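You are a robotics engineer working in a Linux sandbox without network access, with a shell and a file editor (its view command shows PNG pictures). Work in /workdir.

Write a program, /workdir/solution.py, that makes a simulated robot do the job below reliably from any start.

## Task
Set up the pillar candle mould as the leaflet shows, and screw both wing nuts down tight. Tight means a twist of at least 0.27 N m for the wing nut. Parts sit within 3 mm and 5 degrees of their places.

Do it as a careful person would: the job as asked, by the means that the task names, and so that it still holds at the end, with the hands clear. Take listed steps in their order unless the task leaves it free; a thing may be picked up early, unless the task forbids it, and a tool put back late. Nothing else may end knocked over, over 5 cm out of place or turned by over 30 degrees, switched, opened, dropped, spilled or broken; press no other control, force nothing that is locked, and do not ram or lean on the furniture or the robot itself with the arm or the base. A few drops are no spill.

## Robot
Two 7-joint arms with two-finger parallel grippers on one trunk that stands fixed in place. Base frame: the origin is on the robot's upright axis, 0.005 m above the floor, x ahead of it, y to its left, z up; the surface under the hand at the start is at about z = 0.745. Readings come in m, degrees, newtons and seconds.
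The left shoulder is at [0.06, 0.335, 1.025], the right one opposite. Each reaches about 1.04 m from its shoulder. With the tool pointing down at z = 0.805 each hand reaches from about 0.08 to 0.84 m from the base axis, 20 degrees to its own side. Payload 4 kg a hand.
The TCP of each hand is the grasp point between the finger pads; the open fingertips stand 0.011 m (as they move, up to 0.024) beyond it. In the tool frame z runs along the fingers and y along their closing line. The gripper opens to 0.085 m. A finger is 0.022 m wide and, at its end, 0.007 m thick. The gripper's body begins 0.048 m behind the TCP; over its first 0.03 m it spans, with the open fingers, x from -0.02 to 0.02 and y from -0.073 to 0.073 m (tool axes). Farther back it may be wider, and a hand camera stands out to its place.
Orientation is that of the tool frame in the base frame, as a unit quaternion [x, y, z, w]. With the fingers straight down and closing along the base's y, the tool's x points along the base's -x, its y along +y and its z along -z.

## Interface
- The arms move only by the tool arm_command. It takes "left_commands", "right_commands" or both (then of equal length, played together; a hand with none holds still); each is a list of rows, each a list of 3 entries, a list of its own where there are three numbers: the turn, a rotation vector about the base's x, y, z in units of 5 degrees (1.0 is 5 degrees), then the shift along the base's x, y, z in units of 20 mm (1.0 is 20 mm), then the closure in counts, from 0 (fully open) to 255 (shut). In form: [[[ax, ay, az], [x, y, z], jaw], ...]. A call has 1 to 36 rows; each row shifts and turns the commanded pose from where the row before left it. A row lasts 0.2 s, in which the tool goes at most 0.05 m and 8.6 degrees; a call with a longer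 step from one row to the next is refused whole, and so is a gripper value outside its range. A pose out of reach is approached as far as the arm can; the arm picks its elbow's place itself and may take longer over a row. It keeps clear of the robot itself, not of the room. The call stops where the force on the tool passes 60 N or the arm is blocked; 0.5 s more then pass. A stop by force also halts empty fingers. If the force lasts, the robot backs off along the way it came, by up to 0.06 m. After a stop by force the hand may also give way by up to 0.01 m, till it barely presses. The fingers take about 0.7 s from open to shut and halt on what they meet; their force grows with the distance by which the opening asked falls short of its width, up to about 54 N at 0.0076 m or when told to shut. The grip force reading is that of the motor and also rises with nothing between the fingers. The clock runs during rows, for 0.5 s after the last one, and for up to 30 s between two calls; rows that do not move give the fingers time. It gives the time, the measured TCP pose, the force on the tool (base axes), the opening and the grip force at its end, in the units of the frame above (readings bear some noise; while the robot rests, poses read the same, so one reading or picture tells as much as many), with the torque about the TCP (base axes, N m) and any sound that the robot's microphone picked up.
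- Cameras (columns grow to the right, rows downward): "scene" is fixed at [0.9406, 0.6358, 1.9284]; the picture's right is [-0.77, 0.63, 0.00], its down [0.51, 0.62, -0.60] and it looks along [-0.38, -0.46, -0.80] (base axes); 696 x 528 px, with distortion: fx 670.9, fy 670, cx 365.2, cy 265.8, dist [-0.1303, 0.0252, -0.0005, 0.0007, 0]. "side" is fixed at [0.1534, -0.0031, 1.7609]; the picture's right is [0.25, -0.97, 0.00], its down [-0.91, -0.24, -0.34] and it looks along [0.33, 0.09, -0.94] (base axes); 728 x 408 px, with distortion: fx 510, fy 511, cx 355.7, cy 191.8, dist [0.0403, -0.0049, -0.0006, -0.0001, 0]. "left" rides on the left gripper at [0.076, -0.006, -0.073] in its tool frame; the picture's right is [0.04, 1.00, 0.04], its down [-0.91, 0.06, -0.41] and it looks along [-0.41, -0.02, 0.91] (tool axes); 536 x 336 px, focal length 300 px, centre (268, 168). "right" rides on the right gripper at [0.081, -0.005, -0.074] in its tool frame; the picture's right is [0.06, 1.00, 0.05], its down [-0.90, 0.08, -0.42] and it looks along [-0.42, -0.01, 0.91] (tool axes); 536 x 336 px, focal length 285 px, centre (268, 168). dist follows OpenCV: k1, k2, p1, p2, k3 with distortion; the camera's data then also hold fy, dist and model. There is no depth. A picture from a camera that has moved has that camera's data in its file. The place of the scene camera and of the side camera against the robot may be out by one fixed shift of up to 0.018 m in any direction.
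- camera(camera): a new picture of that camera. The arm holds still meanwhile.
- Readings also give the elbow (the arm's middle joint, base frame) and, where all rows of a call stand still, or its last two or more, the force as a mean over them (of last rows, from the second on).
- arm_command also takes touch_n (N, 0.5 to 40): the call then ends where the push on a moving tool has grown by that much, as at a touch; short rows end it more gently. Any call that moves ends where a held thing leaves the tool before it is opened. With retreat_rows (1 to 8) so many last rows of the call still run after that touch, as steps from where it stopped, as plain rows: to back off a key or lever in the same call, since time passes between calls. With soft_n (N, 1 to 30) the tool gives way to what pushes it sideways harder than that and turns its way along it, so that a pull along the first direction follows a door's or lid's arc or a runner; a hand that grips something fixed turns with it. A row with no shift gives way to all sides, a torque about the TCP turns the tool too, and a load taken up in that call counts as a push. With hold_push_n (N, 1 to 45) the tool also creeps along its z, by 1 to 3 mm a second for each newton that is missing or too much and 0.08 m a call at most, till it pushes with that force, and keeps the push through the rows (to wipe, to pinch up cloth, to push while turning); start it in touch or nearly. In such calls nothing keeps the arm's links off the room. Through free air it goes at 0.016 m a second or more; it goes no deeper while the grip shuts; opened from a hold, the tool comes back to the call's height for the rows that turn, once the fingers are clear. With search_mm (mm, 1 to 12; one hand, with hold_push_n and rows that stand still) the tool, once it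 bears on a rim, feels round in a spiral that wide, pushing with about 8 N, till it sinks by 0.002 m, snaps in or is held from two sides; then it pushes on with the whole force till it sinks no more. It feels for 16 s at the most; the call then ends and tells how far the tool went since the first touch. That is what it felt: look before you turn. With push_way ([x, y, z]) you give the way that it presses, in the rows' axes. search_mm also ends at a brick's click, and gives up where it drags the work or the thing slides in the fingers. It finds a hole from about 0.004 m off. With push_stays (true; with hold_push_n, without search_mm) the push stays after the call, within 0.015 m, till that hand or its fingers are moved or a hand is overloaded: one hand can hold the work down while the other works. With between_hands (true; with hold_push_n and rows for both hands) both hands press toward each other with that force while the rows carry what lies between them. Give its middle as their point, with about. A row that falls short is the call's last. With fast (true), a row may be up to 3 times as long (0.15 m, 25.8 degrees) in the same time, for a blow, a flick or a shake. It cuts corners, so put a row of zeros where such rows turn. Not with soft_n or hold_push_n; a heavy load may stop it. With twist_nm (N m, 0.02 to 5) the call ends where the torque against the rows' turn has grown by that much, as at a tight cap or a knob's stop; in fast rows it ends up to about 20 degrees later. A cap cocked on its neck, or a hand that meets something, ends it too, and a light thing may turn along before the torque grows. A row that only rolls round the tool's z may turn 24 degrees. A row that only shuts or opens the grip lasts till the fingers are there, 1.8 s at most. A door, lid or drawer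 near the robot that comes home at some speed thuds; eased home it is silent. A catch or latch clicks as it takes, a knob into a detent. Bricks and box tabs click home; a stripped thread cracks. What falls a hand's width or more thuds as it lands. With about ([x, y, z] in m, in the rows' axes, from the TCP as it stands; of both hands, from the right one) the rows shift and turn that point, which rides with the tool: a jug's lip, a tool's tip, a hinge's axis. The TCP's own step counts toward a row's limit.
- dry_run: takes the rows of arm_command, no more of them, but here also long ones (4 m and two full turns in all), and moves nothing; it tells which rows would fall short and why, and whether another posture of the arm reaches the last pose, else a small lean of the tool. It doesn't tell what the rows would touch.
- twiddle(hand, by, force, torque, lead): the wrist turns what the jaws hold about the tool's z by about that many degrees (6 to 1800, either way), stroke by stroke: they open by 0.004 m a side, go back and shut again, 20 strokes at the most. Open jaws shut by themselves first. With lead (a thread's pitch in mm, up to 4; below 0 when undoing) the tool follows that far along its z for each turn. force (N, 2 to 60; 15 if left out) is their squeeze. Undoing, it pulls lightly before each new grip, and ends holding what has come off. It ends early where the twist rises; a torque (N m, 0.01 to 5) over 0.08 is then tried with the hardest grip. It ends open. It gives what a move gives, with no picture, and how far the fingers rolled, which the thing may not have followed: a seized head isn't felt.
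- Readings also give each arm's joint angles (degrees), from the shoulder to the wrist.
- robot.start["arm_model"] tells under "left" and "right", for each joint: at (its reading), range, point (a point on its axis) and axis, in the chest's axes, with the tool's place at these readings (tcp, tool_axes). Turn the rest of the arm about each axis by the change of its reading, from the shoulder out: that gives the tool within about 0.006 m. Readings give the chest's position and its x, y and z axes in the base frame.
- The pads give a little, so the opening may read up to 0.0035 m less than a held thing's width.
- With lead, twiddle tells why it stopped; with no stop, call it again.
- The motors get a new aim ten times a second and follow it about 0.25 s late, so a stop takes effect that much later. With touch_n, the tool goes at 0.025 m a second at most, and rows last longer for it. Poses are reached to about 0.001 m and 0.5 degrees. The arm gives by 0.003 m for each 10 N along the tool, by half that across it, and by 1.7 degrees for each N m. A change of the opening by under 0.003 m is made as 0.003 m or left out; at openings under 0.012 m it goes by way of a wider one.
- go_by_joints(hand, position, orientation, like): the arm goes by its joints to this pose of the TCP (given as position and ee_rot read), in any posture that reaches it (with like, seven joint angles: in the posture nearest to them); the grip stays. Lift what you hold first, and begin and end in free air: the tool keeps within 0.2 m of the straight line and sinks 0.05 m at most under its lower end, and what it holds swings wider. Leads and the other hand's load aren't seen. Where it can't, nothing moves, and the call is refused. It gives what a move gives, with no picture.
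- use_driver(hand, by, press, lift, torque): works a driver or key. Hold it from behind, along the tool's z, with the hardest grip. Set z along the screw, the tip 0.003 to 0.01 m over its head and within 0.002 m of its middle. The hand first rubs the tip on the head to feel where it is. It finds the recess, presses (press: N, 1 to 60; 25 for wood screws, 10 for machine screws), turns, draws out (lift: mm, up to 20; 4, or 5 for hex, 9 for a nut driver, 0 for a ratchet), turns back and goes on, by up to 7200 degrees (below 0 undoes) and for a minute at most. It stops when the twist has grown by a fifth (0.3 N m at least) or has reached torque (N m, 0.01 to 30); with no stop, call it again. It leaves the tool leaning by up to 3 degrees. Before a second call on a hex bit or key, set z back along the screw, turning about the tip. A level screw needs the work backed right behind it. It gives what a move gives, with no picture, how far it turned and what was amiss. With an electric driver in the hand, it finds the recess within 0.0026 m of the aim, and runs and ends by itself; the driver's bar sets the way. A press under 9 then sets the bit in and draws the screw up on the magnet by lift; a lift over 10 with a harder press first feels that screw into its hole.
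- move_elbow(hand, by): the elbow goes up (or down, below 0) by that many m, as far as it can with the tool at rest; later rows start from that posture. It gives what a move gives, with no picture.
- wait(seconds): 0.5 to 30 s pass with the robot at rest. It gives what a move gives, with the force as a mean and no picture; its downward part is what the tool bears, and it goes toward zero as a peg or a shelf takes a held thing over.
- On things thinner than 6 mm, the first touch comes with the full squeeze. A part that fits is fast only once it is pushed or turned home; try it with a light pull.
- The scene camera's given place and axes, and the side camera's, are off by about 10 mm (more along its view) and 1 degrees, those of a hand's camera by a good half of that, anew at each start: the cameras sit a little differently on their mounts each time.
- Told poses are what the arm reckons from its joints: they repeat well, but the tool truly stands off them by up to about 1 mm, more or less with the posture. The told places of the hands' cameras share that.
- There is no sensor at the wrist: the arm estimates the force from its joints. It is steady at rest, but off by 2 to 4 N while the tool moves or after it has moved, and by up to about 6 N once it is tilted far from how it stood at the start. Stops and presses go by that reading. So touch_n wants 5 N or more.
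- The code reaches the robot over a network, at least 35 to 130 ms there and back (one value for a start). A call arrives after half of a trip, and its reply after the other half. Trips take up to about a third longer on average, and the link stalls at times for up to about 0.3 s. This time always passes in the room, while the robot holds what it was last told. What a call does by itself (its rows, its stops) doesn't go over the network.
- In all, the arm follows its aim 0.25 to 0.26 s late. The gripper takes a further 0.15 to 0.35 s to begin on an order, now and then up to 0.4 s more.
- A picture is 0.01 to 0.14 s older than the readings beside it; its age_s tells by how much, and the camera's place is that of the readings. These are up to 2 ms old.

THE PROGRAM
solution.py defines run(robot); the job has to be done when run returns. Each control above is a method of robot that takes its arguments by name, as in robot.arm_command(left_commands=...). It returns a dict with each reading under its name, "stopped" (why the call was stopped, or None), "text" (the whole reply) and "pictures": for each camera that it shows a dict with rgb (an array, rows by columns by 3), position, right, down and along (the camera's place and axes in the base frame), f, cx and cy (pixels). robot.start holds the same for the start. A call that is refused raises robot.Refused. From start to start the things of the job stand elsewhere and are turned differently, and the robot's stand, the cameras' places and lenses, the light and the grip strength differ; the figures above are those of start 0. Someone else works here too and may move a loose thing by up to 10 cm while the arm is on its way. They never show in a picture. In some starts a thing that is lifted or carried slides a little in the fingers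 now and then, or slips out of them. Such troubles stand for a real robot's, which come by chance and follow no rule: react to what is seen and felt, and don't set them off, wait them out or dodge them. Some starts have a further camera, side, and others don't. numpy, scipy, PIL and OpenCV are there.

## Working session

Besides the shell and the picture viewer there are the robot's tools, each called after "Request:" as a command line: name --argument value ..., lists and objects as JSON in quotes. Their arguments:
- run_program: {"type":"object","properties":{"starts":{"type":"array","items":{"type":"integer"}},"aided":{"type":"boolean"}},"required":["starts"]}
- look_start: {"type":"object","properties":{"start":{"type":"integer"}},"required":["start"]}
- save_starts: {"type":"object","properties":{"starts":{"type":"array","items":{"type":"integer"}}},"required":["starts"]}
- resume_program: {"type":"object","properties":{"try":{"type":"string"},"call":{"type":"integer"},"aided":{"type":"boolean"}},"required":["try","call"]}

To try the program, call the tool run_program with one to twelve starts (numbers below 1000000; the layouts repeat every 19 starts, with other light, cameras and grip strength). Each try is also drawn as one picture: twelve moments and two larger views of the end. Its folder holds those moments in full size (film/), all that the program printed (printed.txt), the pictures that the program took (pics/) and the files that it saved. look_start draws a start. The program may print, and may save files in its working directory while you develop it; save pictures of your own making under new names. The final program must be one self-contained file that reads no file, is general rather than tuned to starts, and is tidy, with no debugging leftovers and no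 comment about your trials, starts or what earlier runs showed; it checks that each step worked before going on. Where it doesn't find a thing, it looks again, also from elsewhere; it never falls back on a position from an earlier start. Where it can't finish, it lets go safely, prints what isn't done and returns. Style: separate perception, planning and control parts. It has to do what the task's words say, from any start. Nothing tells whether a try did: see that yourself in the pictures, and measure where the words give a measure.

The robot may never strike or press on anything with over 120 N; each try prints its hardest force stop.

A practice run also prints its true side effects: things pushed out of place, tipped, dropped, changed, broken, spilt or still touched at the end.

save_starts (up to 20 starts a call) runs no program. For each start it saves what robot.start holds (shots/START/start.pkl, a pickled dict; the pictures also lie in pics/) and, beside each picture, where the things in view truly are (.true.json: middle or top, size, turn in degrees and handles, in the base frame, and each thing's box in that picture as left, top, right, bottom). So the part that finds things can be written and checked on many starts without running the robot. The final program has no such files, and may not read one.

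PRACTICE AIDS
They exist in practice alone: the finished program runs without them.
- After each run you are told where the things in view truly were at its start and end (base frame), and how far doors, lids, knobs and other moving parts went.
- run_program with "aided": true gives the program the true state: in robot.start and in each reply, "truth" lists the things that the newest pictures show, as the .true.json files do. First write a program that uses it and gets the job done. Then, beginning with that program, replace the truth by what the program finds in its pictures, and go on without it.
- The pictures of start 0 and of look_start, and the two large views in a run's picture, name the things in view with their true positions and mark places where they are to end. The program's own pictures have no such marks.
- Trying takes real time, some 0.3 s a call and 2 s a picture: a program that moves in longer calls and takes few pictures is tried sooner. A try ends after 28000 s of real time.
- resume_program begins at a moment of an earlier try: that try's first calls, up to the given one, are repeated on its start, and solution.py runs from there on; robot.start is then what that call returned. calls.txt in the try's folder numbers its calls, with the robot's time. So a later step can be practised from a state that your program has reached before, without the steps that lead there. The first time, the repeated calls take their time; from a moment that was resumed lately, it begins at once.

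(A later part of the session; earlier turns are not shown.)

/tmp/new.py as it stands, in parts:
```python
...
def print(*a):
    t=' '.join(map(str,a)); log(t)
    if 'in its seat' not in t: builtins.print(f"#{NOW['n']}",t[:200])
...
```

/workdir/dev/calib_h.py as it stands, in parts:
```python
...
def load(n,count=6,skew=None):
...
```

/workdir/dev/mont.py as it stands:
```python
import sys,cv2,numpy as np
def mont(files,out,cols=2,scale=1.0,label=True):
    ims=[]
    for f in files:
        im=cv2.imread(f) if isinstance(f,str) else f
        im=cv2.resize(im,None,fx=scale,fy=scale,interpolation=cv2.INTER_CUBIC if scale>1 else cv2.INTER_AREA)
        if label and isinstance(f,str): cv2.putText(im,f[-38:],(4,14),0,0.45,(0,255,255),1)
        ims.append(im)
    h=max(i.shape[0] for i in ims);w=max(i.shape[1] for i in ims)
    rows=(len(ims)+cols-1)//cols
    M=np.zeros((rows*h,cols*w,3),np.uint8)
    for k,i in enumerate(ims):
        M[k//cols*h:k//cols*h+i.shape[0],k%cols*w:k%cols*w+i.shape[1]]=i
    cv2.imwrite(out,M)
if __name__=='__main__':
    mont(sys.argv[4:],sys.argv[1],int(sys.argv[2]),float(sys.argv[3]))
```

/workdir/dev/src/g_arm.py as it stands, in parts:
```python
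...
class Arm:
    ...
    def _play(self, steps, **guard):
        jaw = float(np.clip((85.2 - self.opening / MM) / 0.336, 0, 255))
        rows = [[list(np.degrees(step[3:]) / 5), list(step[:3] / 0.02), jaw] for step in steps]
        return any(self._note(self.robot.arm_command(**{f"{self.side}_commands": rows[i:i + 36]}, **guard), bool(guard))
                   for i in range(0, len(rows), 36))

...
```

Request:
run_program --starts '[187,188,189,190,191,192,193,194,195,196,197,198]'

```text
start 187: the program ran to its end; ended at 1538 s after 1043 calls; force stops 0; side effects: none; picture: runs/059_start187/film.png
truly, at the start (base frame, m): mould base middle [0.591, -0.095, 0.808], turned 166.0 degrees; wick pin middle [0.772, 0.284, 0.813], turned 131.0 degrees; mould half middle [0.763, 0.098, 0.804], turned 169.0 degrees; mould half middle [0.654, 0.142, 0.804], turned 157.0 degrees; clamp band middle [0.518, -0.292, 0.764], turned -142.0 degrees; top bar middle [0.708, -0.322, 0.766], turned 95.0 degrees; wing nut middle [0.628, -0.395, 0.759], turned 115.0 degrees; wing nut middle [0.665, -0.396, 0.759], turned -111.0 degrees; mould clamp board middle [0.635, -0.335, 0.752], turned -90.0 degrees; mould half board middle [0.663, 0.192, 0.749], turned -97.0 degrees
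truly, at the end (base frame, m): mould base middle [0.592, -0.095, 0.808], turned 166.0 degrees; wick pin middle [0.592, -0.094, 0.809], turned 95.0 degrees; mould half middle [0.605, -0.098, 0.804], turned -14.0 degrees; mould half middle [0.578, -0.091, 0.804], turned 166.0 degrees; clamp band middle [0.592, -0.094, 0.81], turned 166.0 degrees; top bar middle [0.592, -0.095, 0.859], turned -15.0 degrees; wing nut middle [0.651, -0.11, 0.875], turned 120.0 degrees; wing nut middle [0.532, -0.08, 0.875], turned 131.0 degrees
A pin is in its seat.
A half is in its seat.
Setback: the half is sliding out of the fingers.
Setback: the half is sliding out of the fingers.
Setback: the fingers did not get the half.
Setback: the half is sliding out of the fingers.
A half is in its seat.
A band is in its seat.
A bar is in its seat.
A wing nut is tight.
A wing nut is tight.
The mould is set up and both wing nuts are tight.

start 188: the program ran to its end; ended at 1402 s after 993 calls; force stops 0; side effects: none; picture: runs/059_start188/film.png
truly, at the start (base frame, m): mould base middle [0.627, -0.06, 0.82], turned 40.0 degrees; wick pin middle [0.749, 0.293, 0.824], turned -15.0 degrees; mould half middle [0.679, 0.141, 0.815], turned -69.0 degrees; mould half middle [0.584, 0.319, 0.815], turned -23.0 degrees; clamp band middle [0.464, -0.402, 0.776], turned 173.0 degrees; top bar middle [0.64, -0.357, 0.778], turned -103.0 degrees; wing nut middle [0.42, -0.309, 0.765], turned 70.0 degrees; wing nut middle [0.674, -0.398, 0.772], turned -128.0 degrees; mould clamp board middle [0.565, -0.34, 0.764], turned -103.0 degrees; mould half board middle [0.618, 0.22, 0.759], turned -103.0 degrees
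truly, at the end (base frame, m): mould base middle [0.627, -0.06, 0.82], turned 40.0 degrees; wick pin middle [0.627, -0.059, 0.821], turned -51.0 degrees; mould half middle [0.616, -0.068, 0.816], turned -140.0 degrees; mould half middle [0.638, -0.05, 0.816], turned 40.0 degrees; clamp band middle [0.627, -0.059, 0.822], turned -140.0 degrees; top bar middle [0.626, -0.059, 0.872], turned -140.0 degrees; wing nut middle [0.579, -0.1, 0.888], turned 80.0 degrees; wing nut middle [0.674, -0.019, 0.888], turned -108.0 degrees
A pin is in its seat.
A half is in its seat.
A half is in its seat.
A band is in its seat.
A bar is in its seat.
A wing nut is tight.
Setback: stopped in row 1 (right hand): the arm was blocked; the commanded pose is now the measured one.
Setback: stopped in row 1 (right hand): the arm was blocked; the commanded pose is now the measured one.
Setback: stopped in row 1 (right hand): the arm was blocked; the commanded pose is now the measured one.
Setback: stopped in row 1 (right hand): the arm was blocked; the commanded pose is now the measured one.
Setback: stopped in row 1 (right hand): the arm was blocked; the commanded pose is now the measured one.
Setback: stopped in row 1 (right hand): the arm was blocked; the commanded pose is now the measured one.
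Setback: stopped in row 1 (right hand): the arm was blocked; the commanded pose is now the measured one.
Setback: stopped in row 1 (right hand): the arm was blocked; the commanded pose is now the measured one.
Setback: stopped in row 1 (right hand): the arm was blocked; the commanded pose is now the measured one.
Setback: stopped in row 1 (right hand): the arm was blocked; the commanded pose is now the measured one.
Setback: stopped in row 1 (right hand): the arm was blocked; the commanded pose is now the measured one.
Setback: stopped in row 1 (right hand): the arm was blocked; the commanded pose is now the measured one.
Setback: stopped in row 1 (right hand): the arm was blocked; the commanded pose is now the measured one.
Setback: stopped in row 1 (right hand): the arm was blocked; the commanded pose is now the measured one.
A wing nut is tight.
The mould is set up and both wing nuts are tight.

start 189: the program ran to its end; ended at 1127 s after 735 calls; force stops 0; side effects: none; picture: runs/059_start189/film.png
truly, at the start (base frame, m): mould base middle [0.525, -0.014, 0.81], turned 53.0 degrees; wick pin middle [0.403, 0.179, 0.816], turned -38.0 degrees; mould half middle [0.438, 0.329, 0.807], turned 116.0 degrees; mould half middle [0.565, 0.189, 0.807], turned -168.0 degrees; clamp band middle [0.445, -0.448, 0.767], turned -23.0 degrees; top bar middle [0.645, -0.313, 0.774], turned -91.0 degrees; wing nut middle [0.518, -0.443, 0.757], turned -83.0 degrees; wing nut middle [0.549, -0.333, 0.766], turned -171.0 degrees; mould clamp board middle [0.559, -0.311, 0.759], turned -91.0 degrees; mould half board middle [0.5, 0.29, 0.754], turned -92.0 degrees; mould leaflet middle [0.815, -0.025, 0.881], turned -84.0 degrees
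truly, at the end (base frame, m): mould base middle [0.525, -0.013, 0.81], turned 53.0 degrees; wick pin middle [0.525, -0.013, 0.812], turned -45.0 degrees; mould half middle [0.517, -0.024, 0.807], turned -126.0 degrees; mould half middle [0.533, -0.003, 0.807], turned 53.0 degrees; clamp band middle [0.526, -0.013, 0.813], turned 54.0 degrees; top bar middle [0.525, -0.013, 0.859], turned -128.0 degrees; wing nut middle [0.56, 0.034, 0.874], turned -95.0 degrees; wing nut middle [0.49, -0.06, 0.874], turned 81.0 degrees
A pin is in its seat.
A half is in its seat.
A half is in its seat.
A band is in its seat.
A half is in its seat.
A bar is in its seat.
A wing nut is tight.
A wing nut is tight.
The mould is set up and both wing nuts are tight.

start 190: the program ran to its end; ended at 1093 s after 674 calls; force stops 0; side effects: none; picture: runs/059_start190/film.png
truly, at the start (base frame, m): mould base middle [0.547, -0.068, 0.808], turned 105.0 degrees; wick pin middle [0.474, 0.194, 0.813], turned -152.0 degrees; mould half middle [0.492, 0.377, 0.804], turned 47.0 degrees; mould half middle [0.557, 0.354, 0.804], turned -4.0 degrees; clamp band middle [0.49, -0.258, 0.767], turned 121.0 degrees; top bar middle [0.698, -0.285, 0.77], turned 48.0 degrees; wing nut middle [0.535, -0.189, 0.762], turned -172.0 degrees; wing nut middle [0.627, -0.182, 0.762], turned 124.0 degrees; mould clamp board middle [0.612, -0.299, 0.755], turned -88.0 degrees; mould half board middle [0.59, 0.278, 0.751], turned -94.0 degrees
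truly, at the end (base frame, m): mould base middle [0.547, -0.068, 0.808], turned 105.0 degrees; wick pin middle [0.547, -0.068, 0.809], turned -166.0 degrees; mould half middle [0.551, -0.081, 0.804], turned -74.0 degrees; mould half middle [0.543, -0.055, 0.804], turned 106.0 degrees; clamp band middle [0.547, -0.068, 0.81], turned -74.0 degrees; top bar middle [0.547, -0.069, 0.857], turned 105.0 degrees; wing nut middle [0.531, -0.011, 0.872], turned -97.0 degrees; wing nut middle [0.562, -0.125, 0.872], turned 65.0 degrees
A pin is in its seat.
A half is in its seat.
A half is in its seat.
A band is in its seat.
A bar is in its seat.
A wing nut is tight.
Setback: the nut is not where it was thought to be.
A wing nut is tight.
The mould is set up and both wing nuts are tight.

start 191: the program ran to its end; ended at 1127 s after 691 calls; force stops 0; side effects: none; picture: runs/059_start191/film.png
truly, at the start (base frame, m): mould base middle [0.517, -0.042, 0.814], turned -172.0 degrees; wick pin middle [0.644, 0.299, 0.818], turned 12.0 degrees; mould half middle [0.42, 0.143, 0.81], turned 108.0 degrees; mould half middle [0.646, 0.2, 0.81], turned 118.0 degrees; clamp band middle [0.376, -0.263, 0.773], turned -147.0 degrees; top bar middle [0.575, -0.351, 0.775], turned -85.0 degrees; wing nut middle [0.5, -0.446, 0.768], turned 140.0 degrees; wing nut middle [0.441, -0.384, 0.768], turned -98.0 degrees; mould clamp board middle [0.49, -0.358, 0.76], turned -85.0 degrees; mould leaflet middle [0.782, -0.105, 0.883], turned -96.0 degrees; mould half board middle [0.551, 0.225, 0.756], turned -107.0 degrees
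truly, at the end (base frame, m): mould base middle [0.518, -0.041, 0.814], turned -172.0 degrees; wick pin middle [0.518, -0.041, 0.816], turned -40.0 degrees; mould half middle [0.531, -0.04, 0.811], turned 7.0 degrees; mould half middle [0.504, -0.043, 0.811], turned -173.0 degrees; clamp band middle [0.518, -0.041, 0.817], turned -173.0 degrees; top bar middle [0.518, -0.042, 0.864], turned -172.0 degrees; wing nut middle [0.578, -0.033, 0.88], turned -10.0 degrees; wing nut middle [0.458, -0.049, 0.88], turned 177.0 degrees
A pin is in its seat.
A half is in its seat.
A half is in its seat.
A band is in its seat.
Setback: the part left the fingers.
A bar is in its seat.
A wing nut is tight.
Setback: there is no clear way.
A wing nut is tight.
The mould is set up and both wing nuts are tight.

start 192: the program ran to its end; ended at 1091 s after 674 calls; force stops 0; side effects: none; picture: runs/059_start192/film.png
truly, at the start (base frame, m): mould base middle [0.551, 0.136, 0.812], turned -145.0 degrees; wick pin middle [0.53, 0.468, 0.816], turned 166.0 degrees; mould half middle [0.392, 0.373, 0.807], turned 97.0 degrees; mould half middle [0.542, 0.336, 0.807], turned 140.0 degrees; clamp band middle [0.446, -0.133, 0.77], turned 146.0 degrees; top bar middle [0.627, -0.139, 0.772], turned -90.0 degrees; wing nut middle [0.455, -0.25, 0.765], turned -106.0 degrees; wing nut middle [0.534, -0.252, 0.765], turned 70.0 degrees; mould half board middle [0.48, 0.449, 0.753], turned -84.0 degrees; mould leaflet middle [0.783, 0.179, 0.881], turned -83.0 degrees; mould clamp board middle [0.546, -0.139, 0.758], turned -90.0 degrees
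truly, at the end (base frame, m): mould base middle [0.551, 0.136, 0.812], turned -145.0 degrees; wick pin middle [0.551, 0.136, 0.813], turned 141.0 degrees; mould half middle [0.562, 0.144, 0.808], turned 35.0 degrees; mould half middle [0.54, 0.128, 0.808], turned -145.0 degrees; clamp band middle [0.551, 0.136, 0.814], turned -145.0 degrees; top bar middle [0.551, 0.136, 0.862], turned -145.0 degrees; wing nut middle [0.6, 0.171, 0.877], turned 2.0 degrees; wing nut middle [0.502, 0.101, 0.877], turned 62.0 degrees
A pin is in its seat.
A half is in its seat.
A half is in its seat.
A band is in its seat.
A bar is in its seat.
A wing nut is tight.
A wing nut is tight.
The mould is set up and both wing nuts are tight.

start 193: the program ran to its end; ended at 1060 s after 664 calls; force stops 0; side effects: none; picture: runs/059_start193/film.png
truly, at the start (base frame, m): mould base middle [0.544, -0.131, 0.819], turned 72.0 degrees; wick pin middle [0.66, 0.142, 0.824], turned 87.0 degrees; mould half middle [0.533, 0.188, 0.815], turned 35.0 degrees; mould half middle [0.501, 0.105, 0.815], turned -120.0 degrees; clamp band middle [0.417, -0.278, 0.779], turned 124.0 degrees; top bar middle [0.579, -0.395, 0.782], turned 42.0 degrees; wing nut middle [0.632, -0.434, 0.774], turned 94.0 degrees; wing nut middle [0.514, -0.396, 0.774], turned -23.0 degrees; mould clamp board middle [0.512, -0.379, 0.767], turned -108.0 degrees; mould half board middle [0.566, 0.188, 0.762], turned -110.0 degrees; mould leaflet middle [0.819, -0.135, 0.89], turned -95.0 degrees
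truly, at the end (base frame, m): mould base middle [0.541, -0.124, 0.819], turned 62.0 degrees; wick pin middle [0.541, -0.124, 0.82], turned 61.0 degrees; mould half middle [0.547, -0.112, 0.816], turned 62.0 degrees; mould half middle [0.535, -0.136, 0.816], turned -117.0 degrees; clamp band middle [0.541, -0.124, 0.821], turned -118.0 degrees; top bar middle [0.541, -0.124, 0.868], turned 63.0 degrees; wing nut middle [0.514, -0.176, 0.883], turned -61.0 degrees; wing nut middle [0.568, -0.072, 0.883], turned 128.0 degrees
A pin is in its seat.
A half is in its seat.
A half is in its seat.
A band is in its seat.
A bar is in its seat.
A wing nut is tight.
Setback: the nut is not where it was thought to be.
A wing nut is tight.
The mould is set up and both wing nuts are tight.

start 194: the program ran to its end; ended at 1078 s after 734 calls; force stops 0; side effects: none; picture: runs/059_start194/film.png
truly, at the start (base frame, m): mould base middle [0.464, -0.015, 0.824], turned -151.0 degrees; wick pin middle [0.542, 0.374, 0.829], turned -9.0 degrees; mould half middle [0.417, 0.239, 0.819], turned 13.0 degrees; mould half middle [0.432, 0.408, 0.819], turned 145.0 degrees; clamp band middle [0.441, -0.267, 0.78], turned 76.0 degrees; top bar middle [0.559, -0.299, 0.78], turned -157.0 degrees; wing nut middle [0.362, -0.29, 0.775], turned 82.0 degrees; wing nut middle [0.617, -0.345, 0.764], turned 22.0 degrees; mould clamp board middle [0.48, -0.267, 0.767], turned -105.0 degrees; mould half board middle [0.519, 0.282, 0.763], turned -94.0 degrees; mould leaflet middle [0.787, -0.017, 0.89], turned -96.0 degrees
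truly, at the end (base frame, m): mould base middle [0.464, -0.015, 0.824], turned -151.0 degrees; wick pin middle [0.464, -0.014, 0.826], turned -71.0 degrees; mould half middle [0.476, -0.008, 0.821], turned 29.0 degrees; mould half middle [0.451, -0.022, 0.821], turned -151.0 degrees; clamp band middle [0.464, -0.014, 0.827], turned 29.0 degrees; top bar middle [0.464, -0.015, 0.877], turned -151.0 degrees; wing nut middle [0.52, 0.016, 0.893], turned -67.0 degrees; wing nut middle [0.409, -0.045, 0.893], turned 116.0 degrees; mould clamp board middle [0.48, -0.267, 0.767], turned -105.0 degrees
A pin is in its seat.
A half is in its seat.
A half is in its seat.
A band is in its seat.
A bar is in its seat.
A wing nut is tight.
A wing nut is tight.
The mould is set up and both wing nuts are tight.

start 195: the program ran to its end; ended at 1324 s after 875 calls; force stops 0; side effects: none; picture: runs/059_start195/film.png
truly, at the start (base frame, m): mould base middle [0.64, 0.13, 0.805], turned 149.0 degrees; wick pin middle [0.462, 0.272, 0.81], turned 93.0 degrees; mould half middle [0.57, 0.487, 0.802], turned -93.0 degrees; mould half middle [0.503, 0.374, 0.802], turned -168.0 degrees; clamp band middle [0.466, -0.118, 0.765], turned -22.0 degrees; top bar middle [0.68, -0.136, 0.768], turned -94.0 degrees; wing nut middle [0.637, -0.256, 0.761], turned -5.0 degrees; wing nut middle [0.576, -0.118, 0.761], turned -130.0 degrees; mould clamp board middle [0.601, -0.13, 0.753], turned -94.0 degrees; mould half board middle [0.54, 0.401, 0.749], turned -80.0 degrees
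truly, at the end (base frame, m): mould base middle [0.642, 0.131, 0.805], turned 147.0 degrees; wick pin middle [0.642, 0.131, 0.807], turned 90.0 degrees; mould half middle [0.653, 0.124, 0.802], turned -34.0 degrees; mould half middle [0.631, 0.138, 0.802], turned 146.0 degrees; clamp band middle [0.642, 0.131, 0.808], turned -34.0 degrees; top bar middle [0.642, 0.131, 0.854], turned -34.0 degrees; wing nut middle [0.691, 0.099, 0.869], turned -24.0 degrees; wing nut middle [0.594, 0.163, 0.869], turned 161.0 degrees
A pin is in its seat.
A half is in its seat.
A half is in its seat.
Setback: the part left the fingers.
A band is in its seat.
A bar is in its seat.
A wing nut is tight.
Setback: stopped in row 1 (left hand): the arm was blocked; the commanded pose is now the measured one.
A wing nut is tight.
The mould is set up and both wing nuts are tight.

start 196: the program ran to its end; ended at 3064 s after 1270 calls; force stops 0; side effects: none; picture: runs/059_start196/film.png
truly, at the start (base frame, m): mould base middle [0.492, 0.053, 0.814], turned 114.0 degrees; wick pin middle [0.383, 0.384, 0.818], turned -74.0 degrees; mould half middle [0.4, 0.226, 0.81], turned 104.0 degrees; mould half middle [0.516, 0.202, 0.81], turned -116.0 degrees; clamp band middle [0.476, -0.378, 0.773], turned -90.0 degrees; top bar middle [0.611, -0.253, 0.775], turned -73.0 degrees; wing nut middle [0.575, -0.382, 0.768], turned 103.0 degrees; wing nut middle [0.512, -0.148, 0.767], turned 152.0 degrees; mould clamp board middle [0.544, -0.275, 0.761], turned -80.0 degrees; mould half board middle [0.494, 0.329, 0.758], turned -79.0 degrees; mould leaflet middle [0.793, 0.038, 0.885], turned -84.0 degrees
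truly, at the end (base frame, m): mould base middle [0.492, 0.053, 0.814], turned 114.0 degrees; wick pin middle [0.492, 0.053, 0.815], turned -113.0 degrees; mould half middle [0.486, 0.065, 0.81], turned 114.0 degrees; mould half middle [0.498, 0.041, 0.81], turned -66.0 degrees; clamp band middle [0.492, 0.053, 0.816], turned -65.0 degrees; top bar middle [0.523, 0.057, 0.78], turned -68.0 degrees; wing nut middle [0.575, -0.382, 0.768], turned 103.0 degrees; wing nut middle [0.512, -0.148, 0.767], turned 152.0 degrees
A pin is in its seat.
A half is in its seat.
A half is in its seat.
A band is in its seat.
Setback: the part left the fingers.
Setback: there is no way to grip the bar.
Setback: there is no way to grip the bar.
Setback: there is no way to grip the bar.
Setback: there is no way to grip the bar.
Setback: the bar is not where it was thought to be.
Setback: there is no way to grip the bar.
Setback: there is no way to grip the bar.
Setback: there is no way to grip the bar.
Setback: there is no way to grip the bar.
Setback: the bar is not where it was thought to be.
Setback: there is no way to grip the bar.
Setback: the bar is not where it was thought to be.
Setback: there is no way to grip the bar.
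Setback: there is no way to grip the bar.
Setback: there is no way to grip the bar.
Setback: the bar is not where it was thought to be.
Setback: there is no way to grip the bar.
Setback: the bar is not where it was thought to be.
Giving up: too many tries have failed.
Not done: placing a bar, placing a nut, placing a nut, tightening a nut, tightening a nut.

start 197: the program ran to its end; ended at 1484 s after 958 calls; force stops 0; side effects: none; picture: runs/059_start197/film.png
truly, at the start (base frame, m): mould base middle [0.608, -0.101, 0.808], turned 161.0 degrees; wick pin middle [0.683, 0.164, 0.813], turned -101.0 degrees; mould half middle [0.531, 0.287, 0.804], turned -38.0 degrees; mould half middle [0.597, 0.034, 0.759], turned 140.0 degrees; clamp band middle [0.486, -0.426, 0.768], turned 35.0 degrees; top bar middle [0.626, -0.369, 0.771], turned -91.0 degrees; wing nut middle [0.596, -0.227, 0.755], turned 47.0 degrees; wing nut middle [0.403, -0.432, 0.754], turned 75.0 degrees; mould clamp board middle [0.549, -0.367, 0.756], turned -91.0 degrees; mould half board middle [0.603, 0.239, 0.751], turned -98.0 degrees
truly, at the end (base frame, m): mould base middle [0.609, -0.1, 0.808], turned 161.0 degrees; wick pin middle [0.609, -0.1, 0.809], turned -164.0 degrees; mould half middle [0.622, -0.104, 0.805], turned -19.0 degrees; mould half middle [0.597, -0.096, 0.805], turned 161.0 degrees; clamp band middle [0.61, -0.1, 0.81], turned -19.0 degrees; top bar middle [0.609, -0.1, 0.857], turned 161.0 degrees; wing nut middle [0.665, -0.12, 0.872], turned -110.0 degrees; wing nut middle [0.553, -0.081, 0.872], turned -107.0 degrees
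Setback: the part left the fingers.
Setback: the pin is sliding out of the fingers.
A pin is in its seat.
A half is in its seat.
A half is in its seat.
A band is in its seat.
A bar is in its seat.
A wing nut is tight.
A wing nut is tight.
The mould is set up and both wing nuts are tight.

start 198: the program ran to its end; ended at 1152 s after 724 calls; force stops 0; side effects: none; picture: runs/059_start198/film.png
truly, at the start (base frame, m): mould base middle [0.518, -0.137, 0.822], turned 160.0 degrees; wick pin middle [0.557, 0.172, 0.827], turned 50.0 degrees; mould half middle [0.565, 0.061, 0.818], turned -48.0 degrees; mould half middle [0.432, 0.245, 0.818], turned -98.0 degrees; clamp band middle [0.352, -0.443, 0.781], turned 147.0 degrees; top bar middle [0.559, -0.368, 0.784], turned 86.0 degrees; wing nut middle [0.443, -0.288, 0.776], turned -143.0 degrees; wing nut middle [0.424, -0.411, 0.776], turned -134.0 degrees; mould clamp board middle [0.47, -0.393, 0.768], turned -72.0 degrees; mould half board middle [0.464, 0.148, 0.764], turned -82.0 degrees
truly, at the end (base frame, m): mould base middle [0.519, -0.137, 0.822], turned 160.0 degrees; wick pin middle [0.518, -0.137, 0.824], turned 36.0 degrees; mould half middle [0.532, -0.143, 0.819], turned -20.0 degrees; mould half middle [0.506, -0.133, 0.819], turned 160.0 degrees; clamp band middle [0.52, -0.138, 0.825], turned 160.0 degrees; top bar middle [0.519, -0.138, 0.873], turned -20.0 degrees; wing nut middle [0.576, -0.158, 0.888], turned -162.0 degrees; wing nut middle [0.462, -0.117, 0.888], turned 86.0 degrees; black bag middle [0.188, 0.714, 0.957], its own corners [[0.053, 0.52, 0.957], [0.316, 0.516, 0.959], [0.323, 0.916, 0.956], [0.059, 0.92, 0.956]], 100% lying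 open; mould clamp board middle [0.47, -0.394, 0.768], turned -72.0 degrees
A pin is in its seat.
A half is in its seat.
A half is in its seat.
A band is in its seat.
A bar is in its seat.
A wing nut is tight.
A wing nut is tight.
The mould is set up and both wing nuts are tight.
```

```bash
cd /workdir && tail -n 330 runs/059_start188/calls.txt | head -n 90 | tr '\n' ';' | sed 's/arm_command/ac/g; s/ s / /g'; echo; tail -n 45 runs/059_start188/calls.txt | tr '\n' ';' | sed 's/arm_command/ac/g; s/ s / /g'; echo; ls runs/059_start196/pics/*.png | sed 's#.*/##; s/.png//' | tr '\n' ' '; python - <<'E'
import glob,pickle,numpy as np
for f in sorted(glob.glob('/workdir/runs/05[6-8]*/tape.pkl')):
    rec=pickle.load(open(f,'rb'))['rec']; L=[]
    for i,(n,k,r) in enumerate(rec):
        if n!='arm_command' or isinstance(r,str) or isinstance(rec[i-1][2],str): continue
        s='left' if 'left_commands' in k else 'right'
        p=rec[i-1][2].get(s+'_ft_force',[0,0,0])[2]
        if p>30 and r[s+'_ft_force'][2]<8 and not r['stopped']: L.append((round(sum(x[1][2] for x in k[s+'_commands'])*20),round(p)))
    print(f.split('/')[-2],sorted(L)[-4:])
E
```

```text
664 1009.6 camera;665 1011.2 ac;666 1014.8 go_by_joints;667 1015.5 ac;668 1016.3 ac;669 1016.3 camera;670 1018.4 ac;671 1019.9 ac;672 1021.2 ac;673 1022.4 ac;674 1023.3 ac;675 1024.0 ac;676 1024.8 ac;677 1025.6 ac;678 1027.2 ac;679 1028.3 ac;680 1029.2 ac;681 1030.2 ac;682 1031.4 ac;683 1032.8 ac;684 1033.9 ac;685 1035.2 ac;686 1037.1 go_by_joints;687 1037.8 ac;688 1037.8 camera;689 1040.3 go_by_joints;690 1041.1 ac;691 1041.1 camera;692 1042.7 ac;693 1046.3 go_by_joints;694 1047.0 ac;695 1047.8 ac;696 1047.8 camera;697 1049.8 ac;698 1051.6 ac;699 1053.0 ac;700 1054.1 ac;701 1055.1 ac;702 1055.8 ac;703 1056.5 ac;704 1057.4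 ac;705 1059.0 ac;706 1060.1 ac;707 1061.0 ac;708 1062.0 ac;709 1063.2 ac;710 1064.8 ac;711 1065.9 ac;712 1067.2 ac;713 1069.0 go_by_joints;714 1069.8 ac;715 1069.8 camera;716 1072.3 go_by_joints;717 1073.1 ac;718 1073.1 camera;719 1074.7 ac;720 1078.3 go_by_joints;721 1079.0 ac;722 1079.8 ac;723 1079.8 camera;724 1081.9 ac;725 1083.2 ac;726 1084.5 ac;727 1085.7 ac;728 1086.6 ac;729 1087.4 ac;730 1088.1 ac;731 1088.9 ac;732 1090.5 ac;733 1091.6 ac;734 1092.6 ac;735 1093.5 ac;736 1094.7 ac;737 1096.1 ac;738 1097.2 ac;739 1098.3 ac;740 1100.2 go_by_joints;741 1100.9 ac;742 1101.0 camera;743 1103.5 go_by_joints;744 1104.2 ac;745 1104.2 camera;746 1105.8 ac;747 1109.4 go_by_joints;748 1110.2 ac;749 1110.9 ac;750 1111.0 camera;751 1113.1 ac;752 1114.7 ac;753 1116.0 ac;
949 1349.3 ac;950 1350.2 ac;951 1351.2 ac;952 1352.4 ac;953 1353.9 ac;954 1355.1 ac;955 1356.4 ac;956 1358.2 go_by_joints;957 1359.0 ac;958 1359.0 camera;959 1361.5 go_by_joints;960 1362.2 ac;961 1362.2 camera;962 1363.8 ac;963 1367.4 go_by_joints;964 1368.2 ac;965 1368.9 ac;966 1369.0 camera;967 1371.4 ac;968 1372.9 ac;969 1374.2 ac;970 1375.4 ac;971 1376.3 ac;972 1377.1 ac;973 1377.8 ac;974 1378.6 ac;975 1380.2 ac;976 1381.3 ac;977 1382.2 ac;978 1383.0 ac;979 1383.7 ac;980 1384.7 ac;981 1385.4 ac;982 1386.1 ac;983 1386.9 ac;984 1387.6 ac;985 1388.3 ac;986 1389.1 ac;987 1389.8 ac;988 1391.7 ac;989 1393.1 ac;990 1394.4 ac;991 1395.7 ac;992 1397.0 ac;993 1401.8 go_by_joints;
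000_left 000_right 000_scene 000_side 001_left 002_right 009_left 013_left 016_left 021_right 025_right 028_right 034_right 037_right 041_right 045_right 051_left 055_left 058_left 062_left 066_left 069_left 077_left 087_left 091_left 1001_right 1004_right 1007_right 1010_right 1013_right 1016_right 1021_left 1024_left 1029_right 102_left 1032_right 1035_right 1038_right 1041_right 1046_right 1051_right 1054_right 1057_right 105_left 1060_right 1063_right 1066_right 1071_left 1074_left 1079_right 1082_right 1085_right 1088_right 108_left 1091_right 1094_right 1100_left 1103_left 1106_left 1109_left 1114_right 1117_right 1120_right 1123_right 1128_left 112_left 1131_left 1134_left 1137_left 1142_right 1145_right 1148_right 1151_right 1154_right 1157_right 1163_right 1168_right 1172_right 1175_right 1178_right 1181_right 1186_left 1189_left 1194_right 1197_right 119_left 1202_left 1205_left 1208_left 1211_left 1214_left 1217_left 1221_left 1224_left 1228_left 1231_left 1234_left 1237_left 1240_left 1243_left 1246_left 1249_left 1254_right 1257_right 1260_right 1263_right 1266_right 1270_right 1275_left 1278_left 1281_left 1284_left 1289_right 128_left 1292_right 1295_right 1298_right 1303_left 1306_left 1309_left 1312_left 1317_right 1320_right 1323_right 1326_right 1329_right 1332_right 1335_right 1339_right 133_left 143_left 146_left 149_left 153_left 161_right 170_right 175_right 184_right 188_right 191_right 194_right 198_right 207_right 210_right 215_right 224_right 228_right 231_right 234_right 238_right 247_right 255_right 258_right 261_right 267_right 271_right 274_right 278_right 283_right 288_right 291_right 295_right 298_right 302_right 305_right 311_left 314_left 319_right 322_right 325_right 329_right 332_right 335_right 341_left 344_left 347_left 350_left 355_left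 360_left 365_left 368_left 371_left 377_left 381_left 384_left 389_left 392_left 395_left 398_left 404_right 407_right 411_right 414_right 417_right 420_right 423_right 426_right 432_left 435_left 440_right 443_right 446_right 449_right 455_left 460_left 464_left 467_left 471_left 474_left 477_left 480_left 483_left 487_left 492_right 495_right 498_right 501_right 506_left 510_left 513_left 516_left 520_left 523_left 527_left 530_left 533_left 536_left 539_left 542_left 548_right 551_right 554_right 557_right 562_left 567_left 571_left 575_left 578_left 581_left 584_left 587_left 591_left 594_left 599_right 602_right 605_right 608_right 613_left 618_left 623_left 626_left 629_left 632_left 635_left 638_left 642_left 645_left 650_right 653_right 656_right 659_right 662_right 665_right 670_left 673_left 677_left 680_left 685_right 688_right 691_right 694_right 699_left 702_left 705_left 708_left 713_right 716_right 719_right 722_right 726_right 729_right 733_right 736_right 739_right 742_right 745_right 748_right 753_left 756_left 761_right 764_right 767_right 770_right 776_left 781_left 785_left 788_left 791_left 794_left 797_left 800_left 804_left 807_left 812_right 815_right 818_right 821_right 824_right 827_right 832_left 835_left 838_left 841_left 846_right 850_right 853_right 856_right 861_left 864_left 867_left 870_left 875_right 878_right 881_right 884_right 887_right 890_right 894_right 897_right 900_right 903_right 907_right 910_right 915_left 918_left 923_right 926_right 929_right 932_right 937_left 942_left 946_left 949_left 953_left 956_left 959_left 962_left 965_left 968_left 973_right 976_right 979_right 982_right 985_right 988_right 991_right 996_right 056_start129 [(20, 35), (23, 36), (23, 38), (26, 40)]
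056_start145 [(24, 37), (27, 33), (28, 35), (30, 40)]
056_start177 [(24, 37), (28, 35), (28, 36), (28, 36)]
057_start145 [(28, 34), (28, 35), (28, 46), (36, 48)]
057_start177 [(27, 36), (29, 52), (32, 45), (33, 48)]
057_start182 [(19, 46), (20, 35), (21, 35), (25, 48)]
057_start183 [(35, 46), (36, 47), (37, 45), (37, 46)]
057_start184 [(23, 36), (23, 38), (26, 48), (29, 50)]
057_start185 [(26, 38), (27, 48), (30, 46), (34, 48)]
058_start145 [(29, 35), (29, 48), (30, 36), (37, 47)]
058_start177 [(27, 36), (28, 34), (30, 46), (33, 43)]
```

View /workdir/runs/059_start196/film.png

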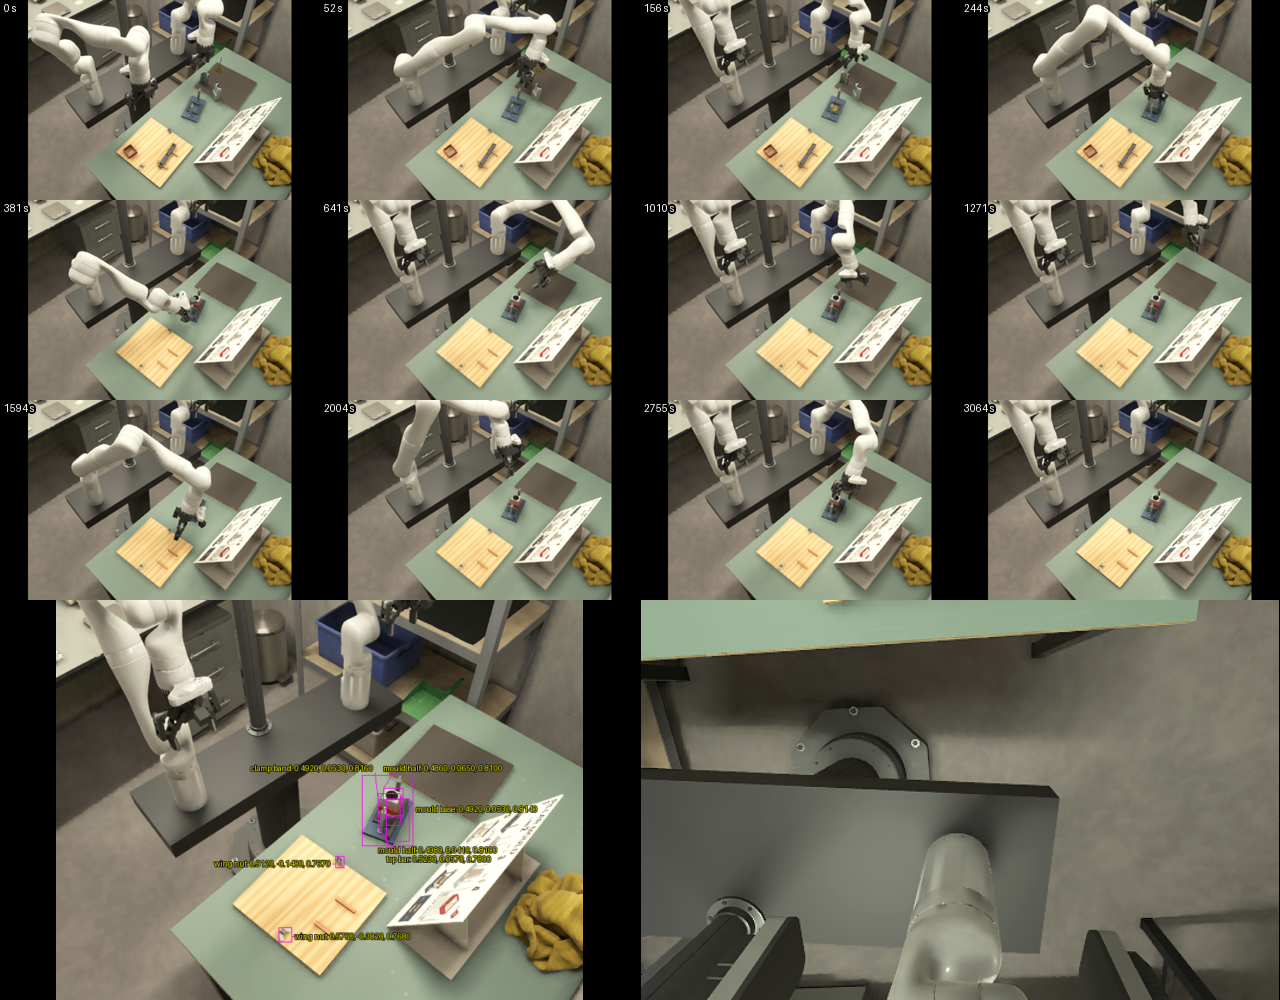

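```bash
cd /workdir && P=runs/059_start196/pics && python dev/mont.py view/b196.png 3 1.0 $P/247_right.png $P/255_right.png $P/258_right.png $P/261_right.png $P/267_right.png $P/271_right.png $P/274_right.png $P/278_right.png $P/283_right.png; cat dev/src/f2_grasps.py
```

```text
GAP = 5 * MM


@dataclass
class Grasp:
    """The tool's pose in the part's frame, the part's width there and how far back the fingers are clear of it."""
    tool: np.ndarray
    width: float
    standoff: float
    rough: bool

    @property
    def opening(self):
        return self.width + 2 * GAP

    def fits(self, width):
        """Whether fingers that have halted at this width hold the part."""
        return width > 2 * MM and (self.rough or abs(width - self.width) < 3.5 * MM)


class Grasps:
    """All grasps of one kind of part, as arrays. Those with the same attitude differ only by a few millimetres."""

    def __init__(self, kind, holds, rough=False):
        mm, rows = kind.scale * MM, []
        for attitude, (hold, side, angle) in enumerate(itertools.product(holds, (1, -1), np.arange(0, 360, 7.5))):
            frame = shift(np.array(hold.point) * mm) @ turn(hold.closing, angle) @ swing(Y, side * hold.closing)
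            tip = fingertip(hold.width * mm)
            for rank, depth in enumerate(hold.depths):
                for offset in (0, *hold.offsets, *np.negative(hold.offsets)):
                    rows.append((frame @ shift([offset * MM, 0, depth * mm - tip]), hold.width * mm,
                                 hold.cost + rank + abs(offset) / 8, attitude))
        self.kind, self.rough = kind, rough
        self.tools, self.widths, self.costs, self.attitudes = map(np.array, zip(*rows))

    def __getitem__(self, index):
        tool, width = self.tools[index], self.widths[index]
        nearest = apply(inverse(tool), self.kind.shape.skin)[:, 2].min()
        return Grasp(tool, width, min(fingertip(width) - nearest + 12 * MM, 0.06), self.rough)

    def above(self, pose, level):
        """Which grasps of the part at this pose keep the hand over the level."""
        up, height = np.split(pose[2] @ self.tools, [3], axis=1)
        tips = (height[:, 0] + up[:, 2] * fingertip(self.widths) - abs(up[:, 0]) * 11 * MM
                - abs(up[:, 1]) * self.widths / 2)
        palm = (height + up @ np.vstack(PALM.corners).T).min(axis=1)
        return (tips > level - 0.5 * MM) & (palm > level + 5 * MM)


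def pinches(kind, pose):
    """Rough holds all round the part as it lies, which serve to take it out of a tight place.

    A pad that closes along a nut's axis may jam between the wings, so such a hold is the last resort.
    """
    skin = kind.shape.skin / (kind.scale * MM)
    centre = skin.mean(axis=0)
    depth = -((skin - centre) @ pose[2, :3]).min()
    for way in range(0, 180, 9):
        closing = heading(way) @ pose[:3, :3]
        across, length = (skin - centre) @ closing, np.ptp(skin @ np.cross(pose[2, :3], closing))
        width, may_jam = np.ptp(across), kind.screwed and abs(closing[0]) < 0.6 * abs(closing[2])
        if width < 65:
            yield Hold(centre + closing * (across.min() + width / 2), closing, width, (depth - 1.5, depth / 2, 0),
                       (4, 8, *np.arange(20, length / 4, 12)), width * length / 1500 + 30 * may_jam)


class Stop:
    """A pose in which a part is picked up or let go, with the cost of each grasp there for each arm.

    Let go, the part comes to rest at the stop called then, or in the seat with the given number.
    """

    def __init__(self, grasps, pose, arms, bodies, seat=None, toll=0.0, most_lean=80):
        self.grasps, self.pose, self.bodies, self.seat, self.toll = grasps, pose, bodies, seat, toll
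        self.then, self.checked, kind = self, set(), grasps.kind
        lean = np.degrees(np.arccos(np.clip(-grasps.tools[:, :3, 2] @ pose[2, :3], -1, 1)))
        if seat is None:
            fitting = (lean < most_lean) & grasps.above(pose, apply(pose, kind.shape.skin)[:, 2].min())
            costs, lift = (lean / 35) ** 2, 0.03
        else:
            fitting = (lean < 1) & (grasps.costs == 0) if kind.screwed else lean < 25
            costs, lift = (lean / 10) ** 2, kind.entry[2]
        self.costs = np.full((len(arms), len(lean)), np.inf, np.float32)
        if fitting.any():
            _, first, back = np.unique(grasps.attitudes[fitting], return_index=True, return_inverse=True)
            tools = pose @ grasps.tools[fitting][first]
            for row, arm in zip(self.costs, arms):
                comfort = arm.kinematics.solve(np.r_[tools, shift(Z * lift) @ tools])[1].reshape(2, -1).mean(axis=0)
                row[fitting] = (costs + grasps.costs / 2)[fitting] + comfort[back]

    def toll_from(self, source):
        return self.toll + apart(source.pose, self.pose)[1] / 120 * (self.seat is None)

    def check(self, index):
        """Adds what the things around make this grasp cost; tells whether that had been done before."""
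        if index in self.checked:
            return True
        self.checked.add(index)
        grasp, part = self.grasps[index], self.grasps.kind.body(self.pose)
        tool = self.pose @ grasp.tool
        way = [tool @ shift(-Z * back) for back in np.linspace(0, grasp.standoff, 4)]
        grounds = [body for body in self.bodies if body.kind in GROUNDS]
        things = [body for body in self.bodies if body.kind not in GROUNDS]

        def crowded(margin):
            """Only the ground may come nearer than the margin, and only from below."""
            hands = [(fingers(grasp.width), tool)] + [(fingers(grasp.opening), pose) for pose in way]
            raised = shift(Z * (margin + 0.6 * MM))
            return any(touches(shape, pose, things, margin) or touches(shape, raised @ pose, grounds, margin)
                       for shape, pose in hands)

        if any(touches(PALM, pose, self.bodies, 5 * MM) for pose in way[::3]):
            self.costs[:, self.grasps.attitudes == self.grasps.attitudes[index]] += 2
            self.costs[:, index] = np.inf
        elif (crowded(MM) or touches(PALM, tool, [part], 3 * MM)
              or any(touches(fingers(grasp.opening), pose, [part], 2 * MM) for pose in way)):
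            self.costs[:, index] = np.inf
        else:
            self.costs[:, index] += 3 * crowded(2.5 * MM) + crowded(6 * MM) + touches(PALM, tool, things, 0.02)
        return False


@dataclass
class Transfer:
    """One move of a part: by which arm, with which grasp, and to which stop."""
    arm: object
    grasp: Grasp
    target: Stop


@dataclass
class Push:
    """One slide of a part that lies loosely between the fingers: by which arm, with which grasp, to which pose."""
    arm: object
    grasp: Grasp
    target: np.ndarray


def best_transfer(source, target, arms):
    """The cheapest transfer between two stops and its cost, which is infinite if there is none."""
    while True:
        costs = source.costs + target.costs
        arm, index = np.unravel_index(costs.argmin(), costs.shape)
        if np.isinf(costs[arm, index]) or (source.check(index) and target.check(index)):
            return Transfer(arms[arm], source.grasps[index], target), costs[arm, index] + target.toll_from(source)


def first_transfer(source, targets, arms):
    """The first of the cheapest chain of transfers from the source into a seat, by an A* search."""
    def expand(stop, spent, first):
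        for target in targets:
            bound = spent + (stop.costs + target.costs).min() + target.toll_from(stop) + rest[target.then]
            heapq.heappush(queue, (bound, next(order), spent, stop, target, first))

    finish = np.min([target.costs for target in targets if target.seat is not None], axis=0)
    rest = {stop: 0 if stop.seat is not None else min((stop.costs + finish).min(), finish.min() + 15)
            for stop in targets}
    queue, order, reached = [], itertools.count(), set()
    expand(source, 0, None)
    while queue and np.isfinite(queue[0][0]):
        bound, _, spent, stop, target, first = heapq.heappop(queue)
        if target.then in reached:
            continue
        transfer, cost = best_transfer(stop, target, arms)
        if spent + cost + rest[target.then] > bound + 0.01:
            heapq.heappush(queue, (spent + cost + rest[target.then], next(order), spent, stop, target, first))
        elif target.seat is not None:
            return first or transfer
        else:
            reached.add(target.then)
            expand(target.then, spent + cost, first or transfer)
    return None


class Planner:
    """Chooses the next transfer or push of one part. Tool poses like the shunned ones cost extra."""

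    def __init__(self, scene, part, arms, shunned):
        self.scene, self.part, self.arms, self.shunned = scene, part, arms, shunned
        self.kind, self.bodies = scene.kit[part.kind], scene.obstacles(part)

    def plan(self):
        """The next move, or None. A lying nut with no room for a finger beside a wing is first pushed clear."""
        grasps = Grasps(self.kind, self.kind.holds)
        if self.kind is not self.scene.next_kind():
            return self._set_aside(grasps) or self._pull_clear()
        push = self.kind.screwed and tilt_of(self.part.pose) > 45 and self._push_clear()
        if push and any(self._is_blocked(unit(self.part.pose[:3, 0] * [side, side, 0]) * 0.017) for side in (-1, 1)):
            return push
        source, seats = self._stop(grasps, self.part.pose), self._seats(grasps)
        return (first_transfer(source, seats, self.arms)
                or first_transfer(source, seats + self._rests(grasps), self.arms) or push or self._pull_clear())

    def _stop(self, grasps, pose, **traits):
        stop = Stop(grasps, pose, self.arms, self.bodies, **traits)
        for tool in self.shunned:
            if np.linalg.norm(tool[:3, 3] - pose[:3, 3]) < 2 * self.kind.shape.radius + 0.02:
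                off = inverse(tool) @ pose @ grasps.tools - np.eye(4)
                stop.costs += 3 * (abs(off[:, :3]) < [0.15, 0.15, 0.15, 0.012]).all(axis=(1, 2))
        return stop

    def _seats(self, grasps):
        kind = self.kind
        turns = [turn(Z, yaw) for yaw in range(0, 360, 30)] if kind.screwed else kind.symmetries
        return [self._stop(grasps, self.scene.base.pose @ kind.seats[seat] @ same, seat=seat)
                for seat in self.scene.free_seats(kind) for same in turns]

    @cached_property
    def _room(self):
        """For each cell of the plan, how much free and level ground the part would have around it there."""
        table = self.scene.table
        free = (table.from_edge > 0.04) & ~Plan.footprint(self.scene.things(self.part))
        room = sum(ndimage.distance_transform_edt(level & free) for level in (table.raised, table.bare & ~table.raised))
        return np.minimum(room * Plan.STEP - self.part.shape.radius, 0.04)

    @cached_property
    def _spots(self):
        """A few level places with room for the part, near it and around the mould, each with its toll."""
        scene, part = self.scene, self.part
        places = Plan.places(np.argwhere(self._room > 0.015)[::7])
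        spots = np.c_[places, scene.table.ground(places)]
        tolls = 8 + 10 * np.linalg.norm(spots - part.middle, axis=1) - 60 * Plan.at(self._room, places)
        anchors = [part.middle, *(part.middle + ring(0.1, 0, 3)), *(scene.base.middle + ring(0.18, 0, 6)[1:])]
        chosen = {(40 * np.linalg.norm(places - anchor[:2], axis=1) + tolls).argmin()
                  for anchor in anchors if len(spots)}
        return [(spots[i], tolls[i]) for i in sorted(chosen)]

    def _rests(self, grasps):
        """The stops at which the part may be put down on its way, to be turned over or gripped anew."""
        kind, stops = self.kind, []
        for (spot, toll), yaw, lie in itertools.product(self._spots, range(0, 360, 30), kind.lies[:2]):
            frame = shift(spot) @ turn(Z, yaw)
            rest = self._stop(grasps, frame @ kind.resting(lie), toll=toll)
            stops.append(rest)
            for share in (0.55, 1) if kind.slack and lie is kind.lies[0] else ():
                tilted = frame @ kind.resting(turn(X, share * kind.slack))
                stops.append(self._stop(grasps, tilted, toll=toll + 1.5 * share ** 2))
                stops[-1].then = rest
        return stops

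    def _is_blocked(self, way):
        """Whether the part meets something as it slides by so much."""
        return any(touches(self.part.shape, shift(way * share + Z * 4 * MM) @ self.part.pose, self.bodies, MM)
                   for share in (0.25, 0.5, 0.75, 1))

    def _ways_out(self):
        """The ways by which the part can slide over level ground into the open, each with its cost."""
        place, table = self.part.middle, self.scene.table
        least = max(0, Plan.at(self._room, place) + 8 * MM)
        for way in np.vstack([ring(length, 0, 60) for length in (0.04, 0.07)]):
            room = Plan.at(self._room, place + way)
            if room > least and table.ground(place + way) == table.ground(place) and not self._is_blocked(way):
                yield way, 50 * np.linalg.norm(way) - 400 * min(room, 0.025)

    def _pushes(self):
        """The pushes along those ways, with one finger before the part and one behind it, each with its cost."""
        part, offsets = self.part, np.linspace(-10.5, 10.5, 7) * MM
        heart, level = apply(part.pose, part.shape.heart), self.scene.table.ground(part.middle) + 3 * MM
        for (way, cost), side, offset in itertools.product(self._ways_out(), (-1, 1), offsets):
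            frame = pose_of(np.c_[np.cross(Z, unit(way)) * side, unit(way) * side, -Z], heart)
            across = apply(inverse(frame) @ part.pose, part.shape.skin)[:, 1]
            width = np.ptp(across)
            tool = at_height(frame @ shift([offset, across.min() + width / 2, 0]), level + fingertip(width))
            grasp = Grasp(inverse(part.pose) @ tool, width, standoff=0.03, rough=True)
            if (all(apart(tool, other)[0] > 6 * MM for other in self.shunned)
                    and line_is_clear(shift(way) @ tool, tool, grasp.opening, self.bodies, 1.5 * MM)):
                for arm in self.arms:
                    discomfort = arm.kinematics.solve([tool, shift(way) @ tool])[1].mean()
                    yield Push(arm, grasp, shift(way) @ part.pose), cost + discomfort + (offset / (4 * MM)) ** 2

    def _push_clear(self):
        push, cost = min(self._pushes(), key=lambda option: option[1], default=(None, np.inf))
        return push if np.isfinite(cost) else None

    def _pull_clear(self):
        return self._set_aside(Grasps(self.kind, pinches(self.kind, self.part.pose), rough=True))

    def _set_aside(self, grasps):
        source, lying = self._stop(grasps, self.part.pose), self.kind.resting(pose_of(self.part.pose[:3, :3]))
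        options = [best_transfer(source, self._stop(grasps, shift(spot) @ lying, toll=toll, most_lean=20), self.arms)
                   for spot, toll in self._spots]
        transfer, cost = min(options, key=lambda option: option[1], default=(None, np.inf))
        return transfer if np.isfinite(cost) else None
```

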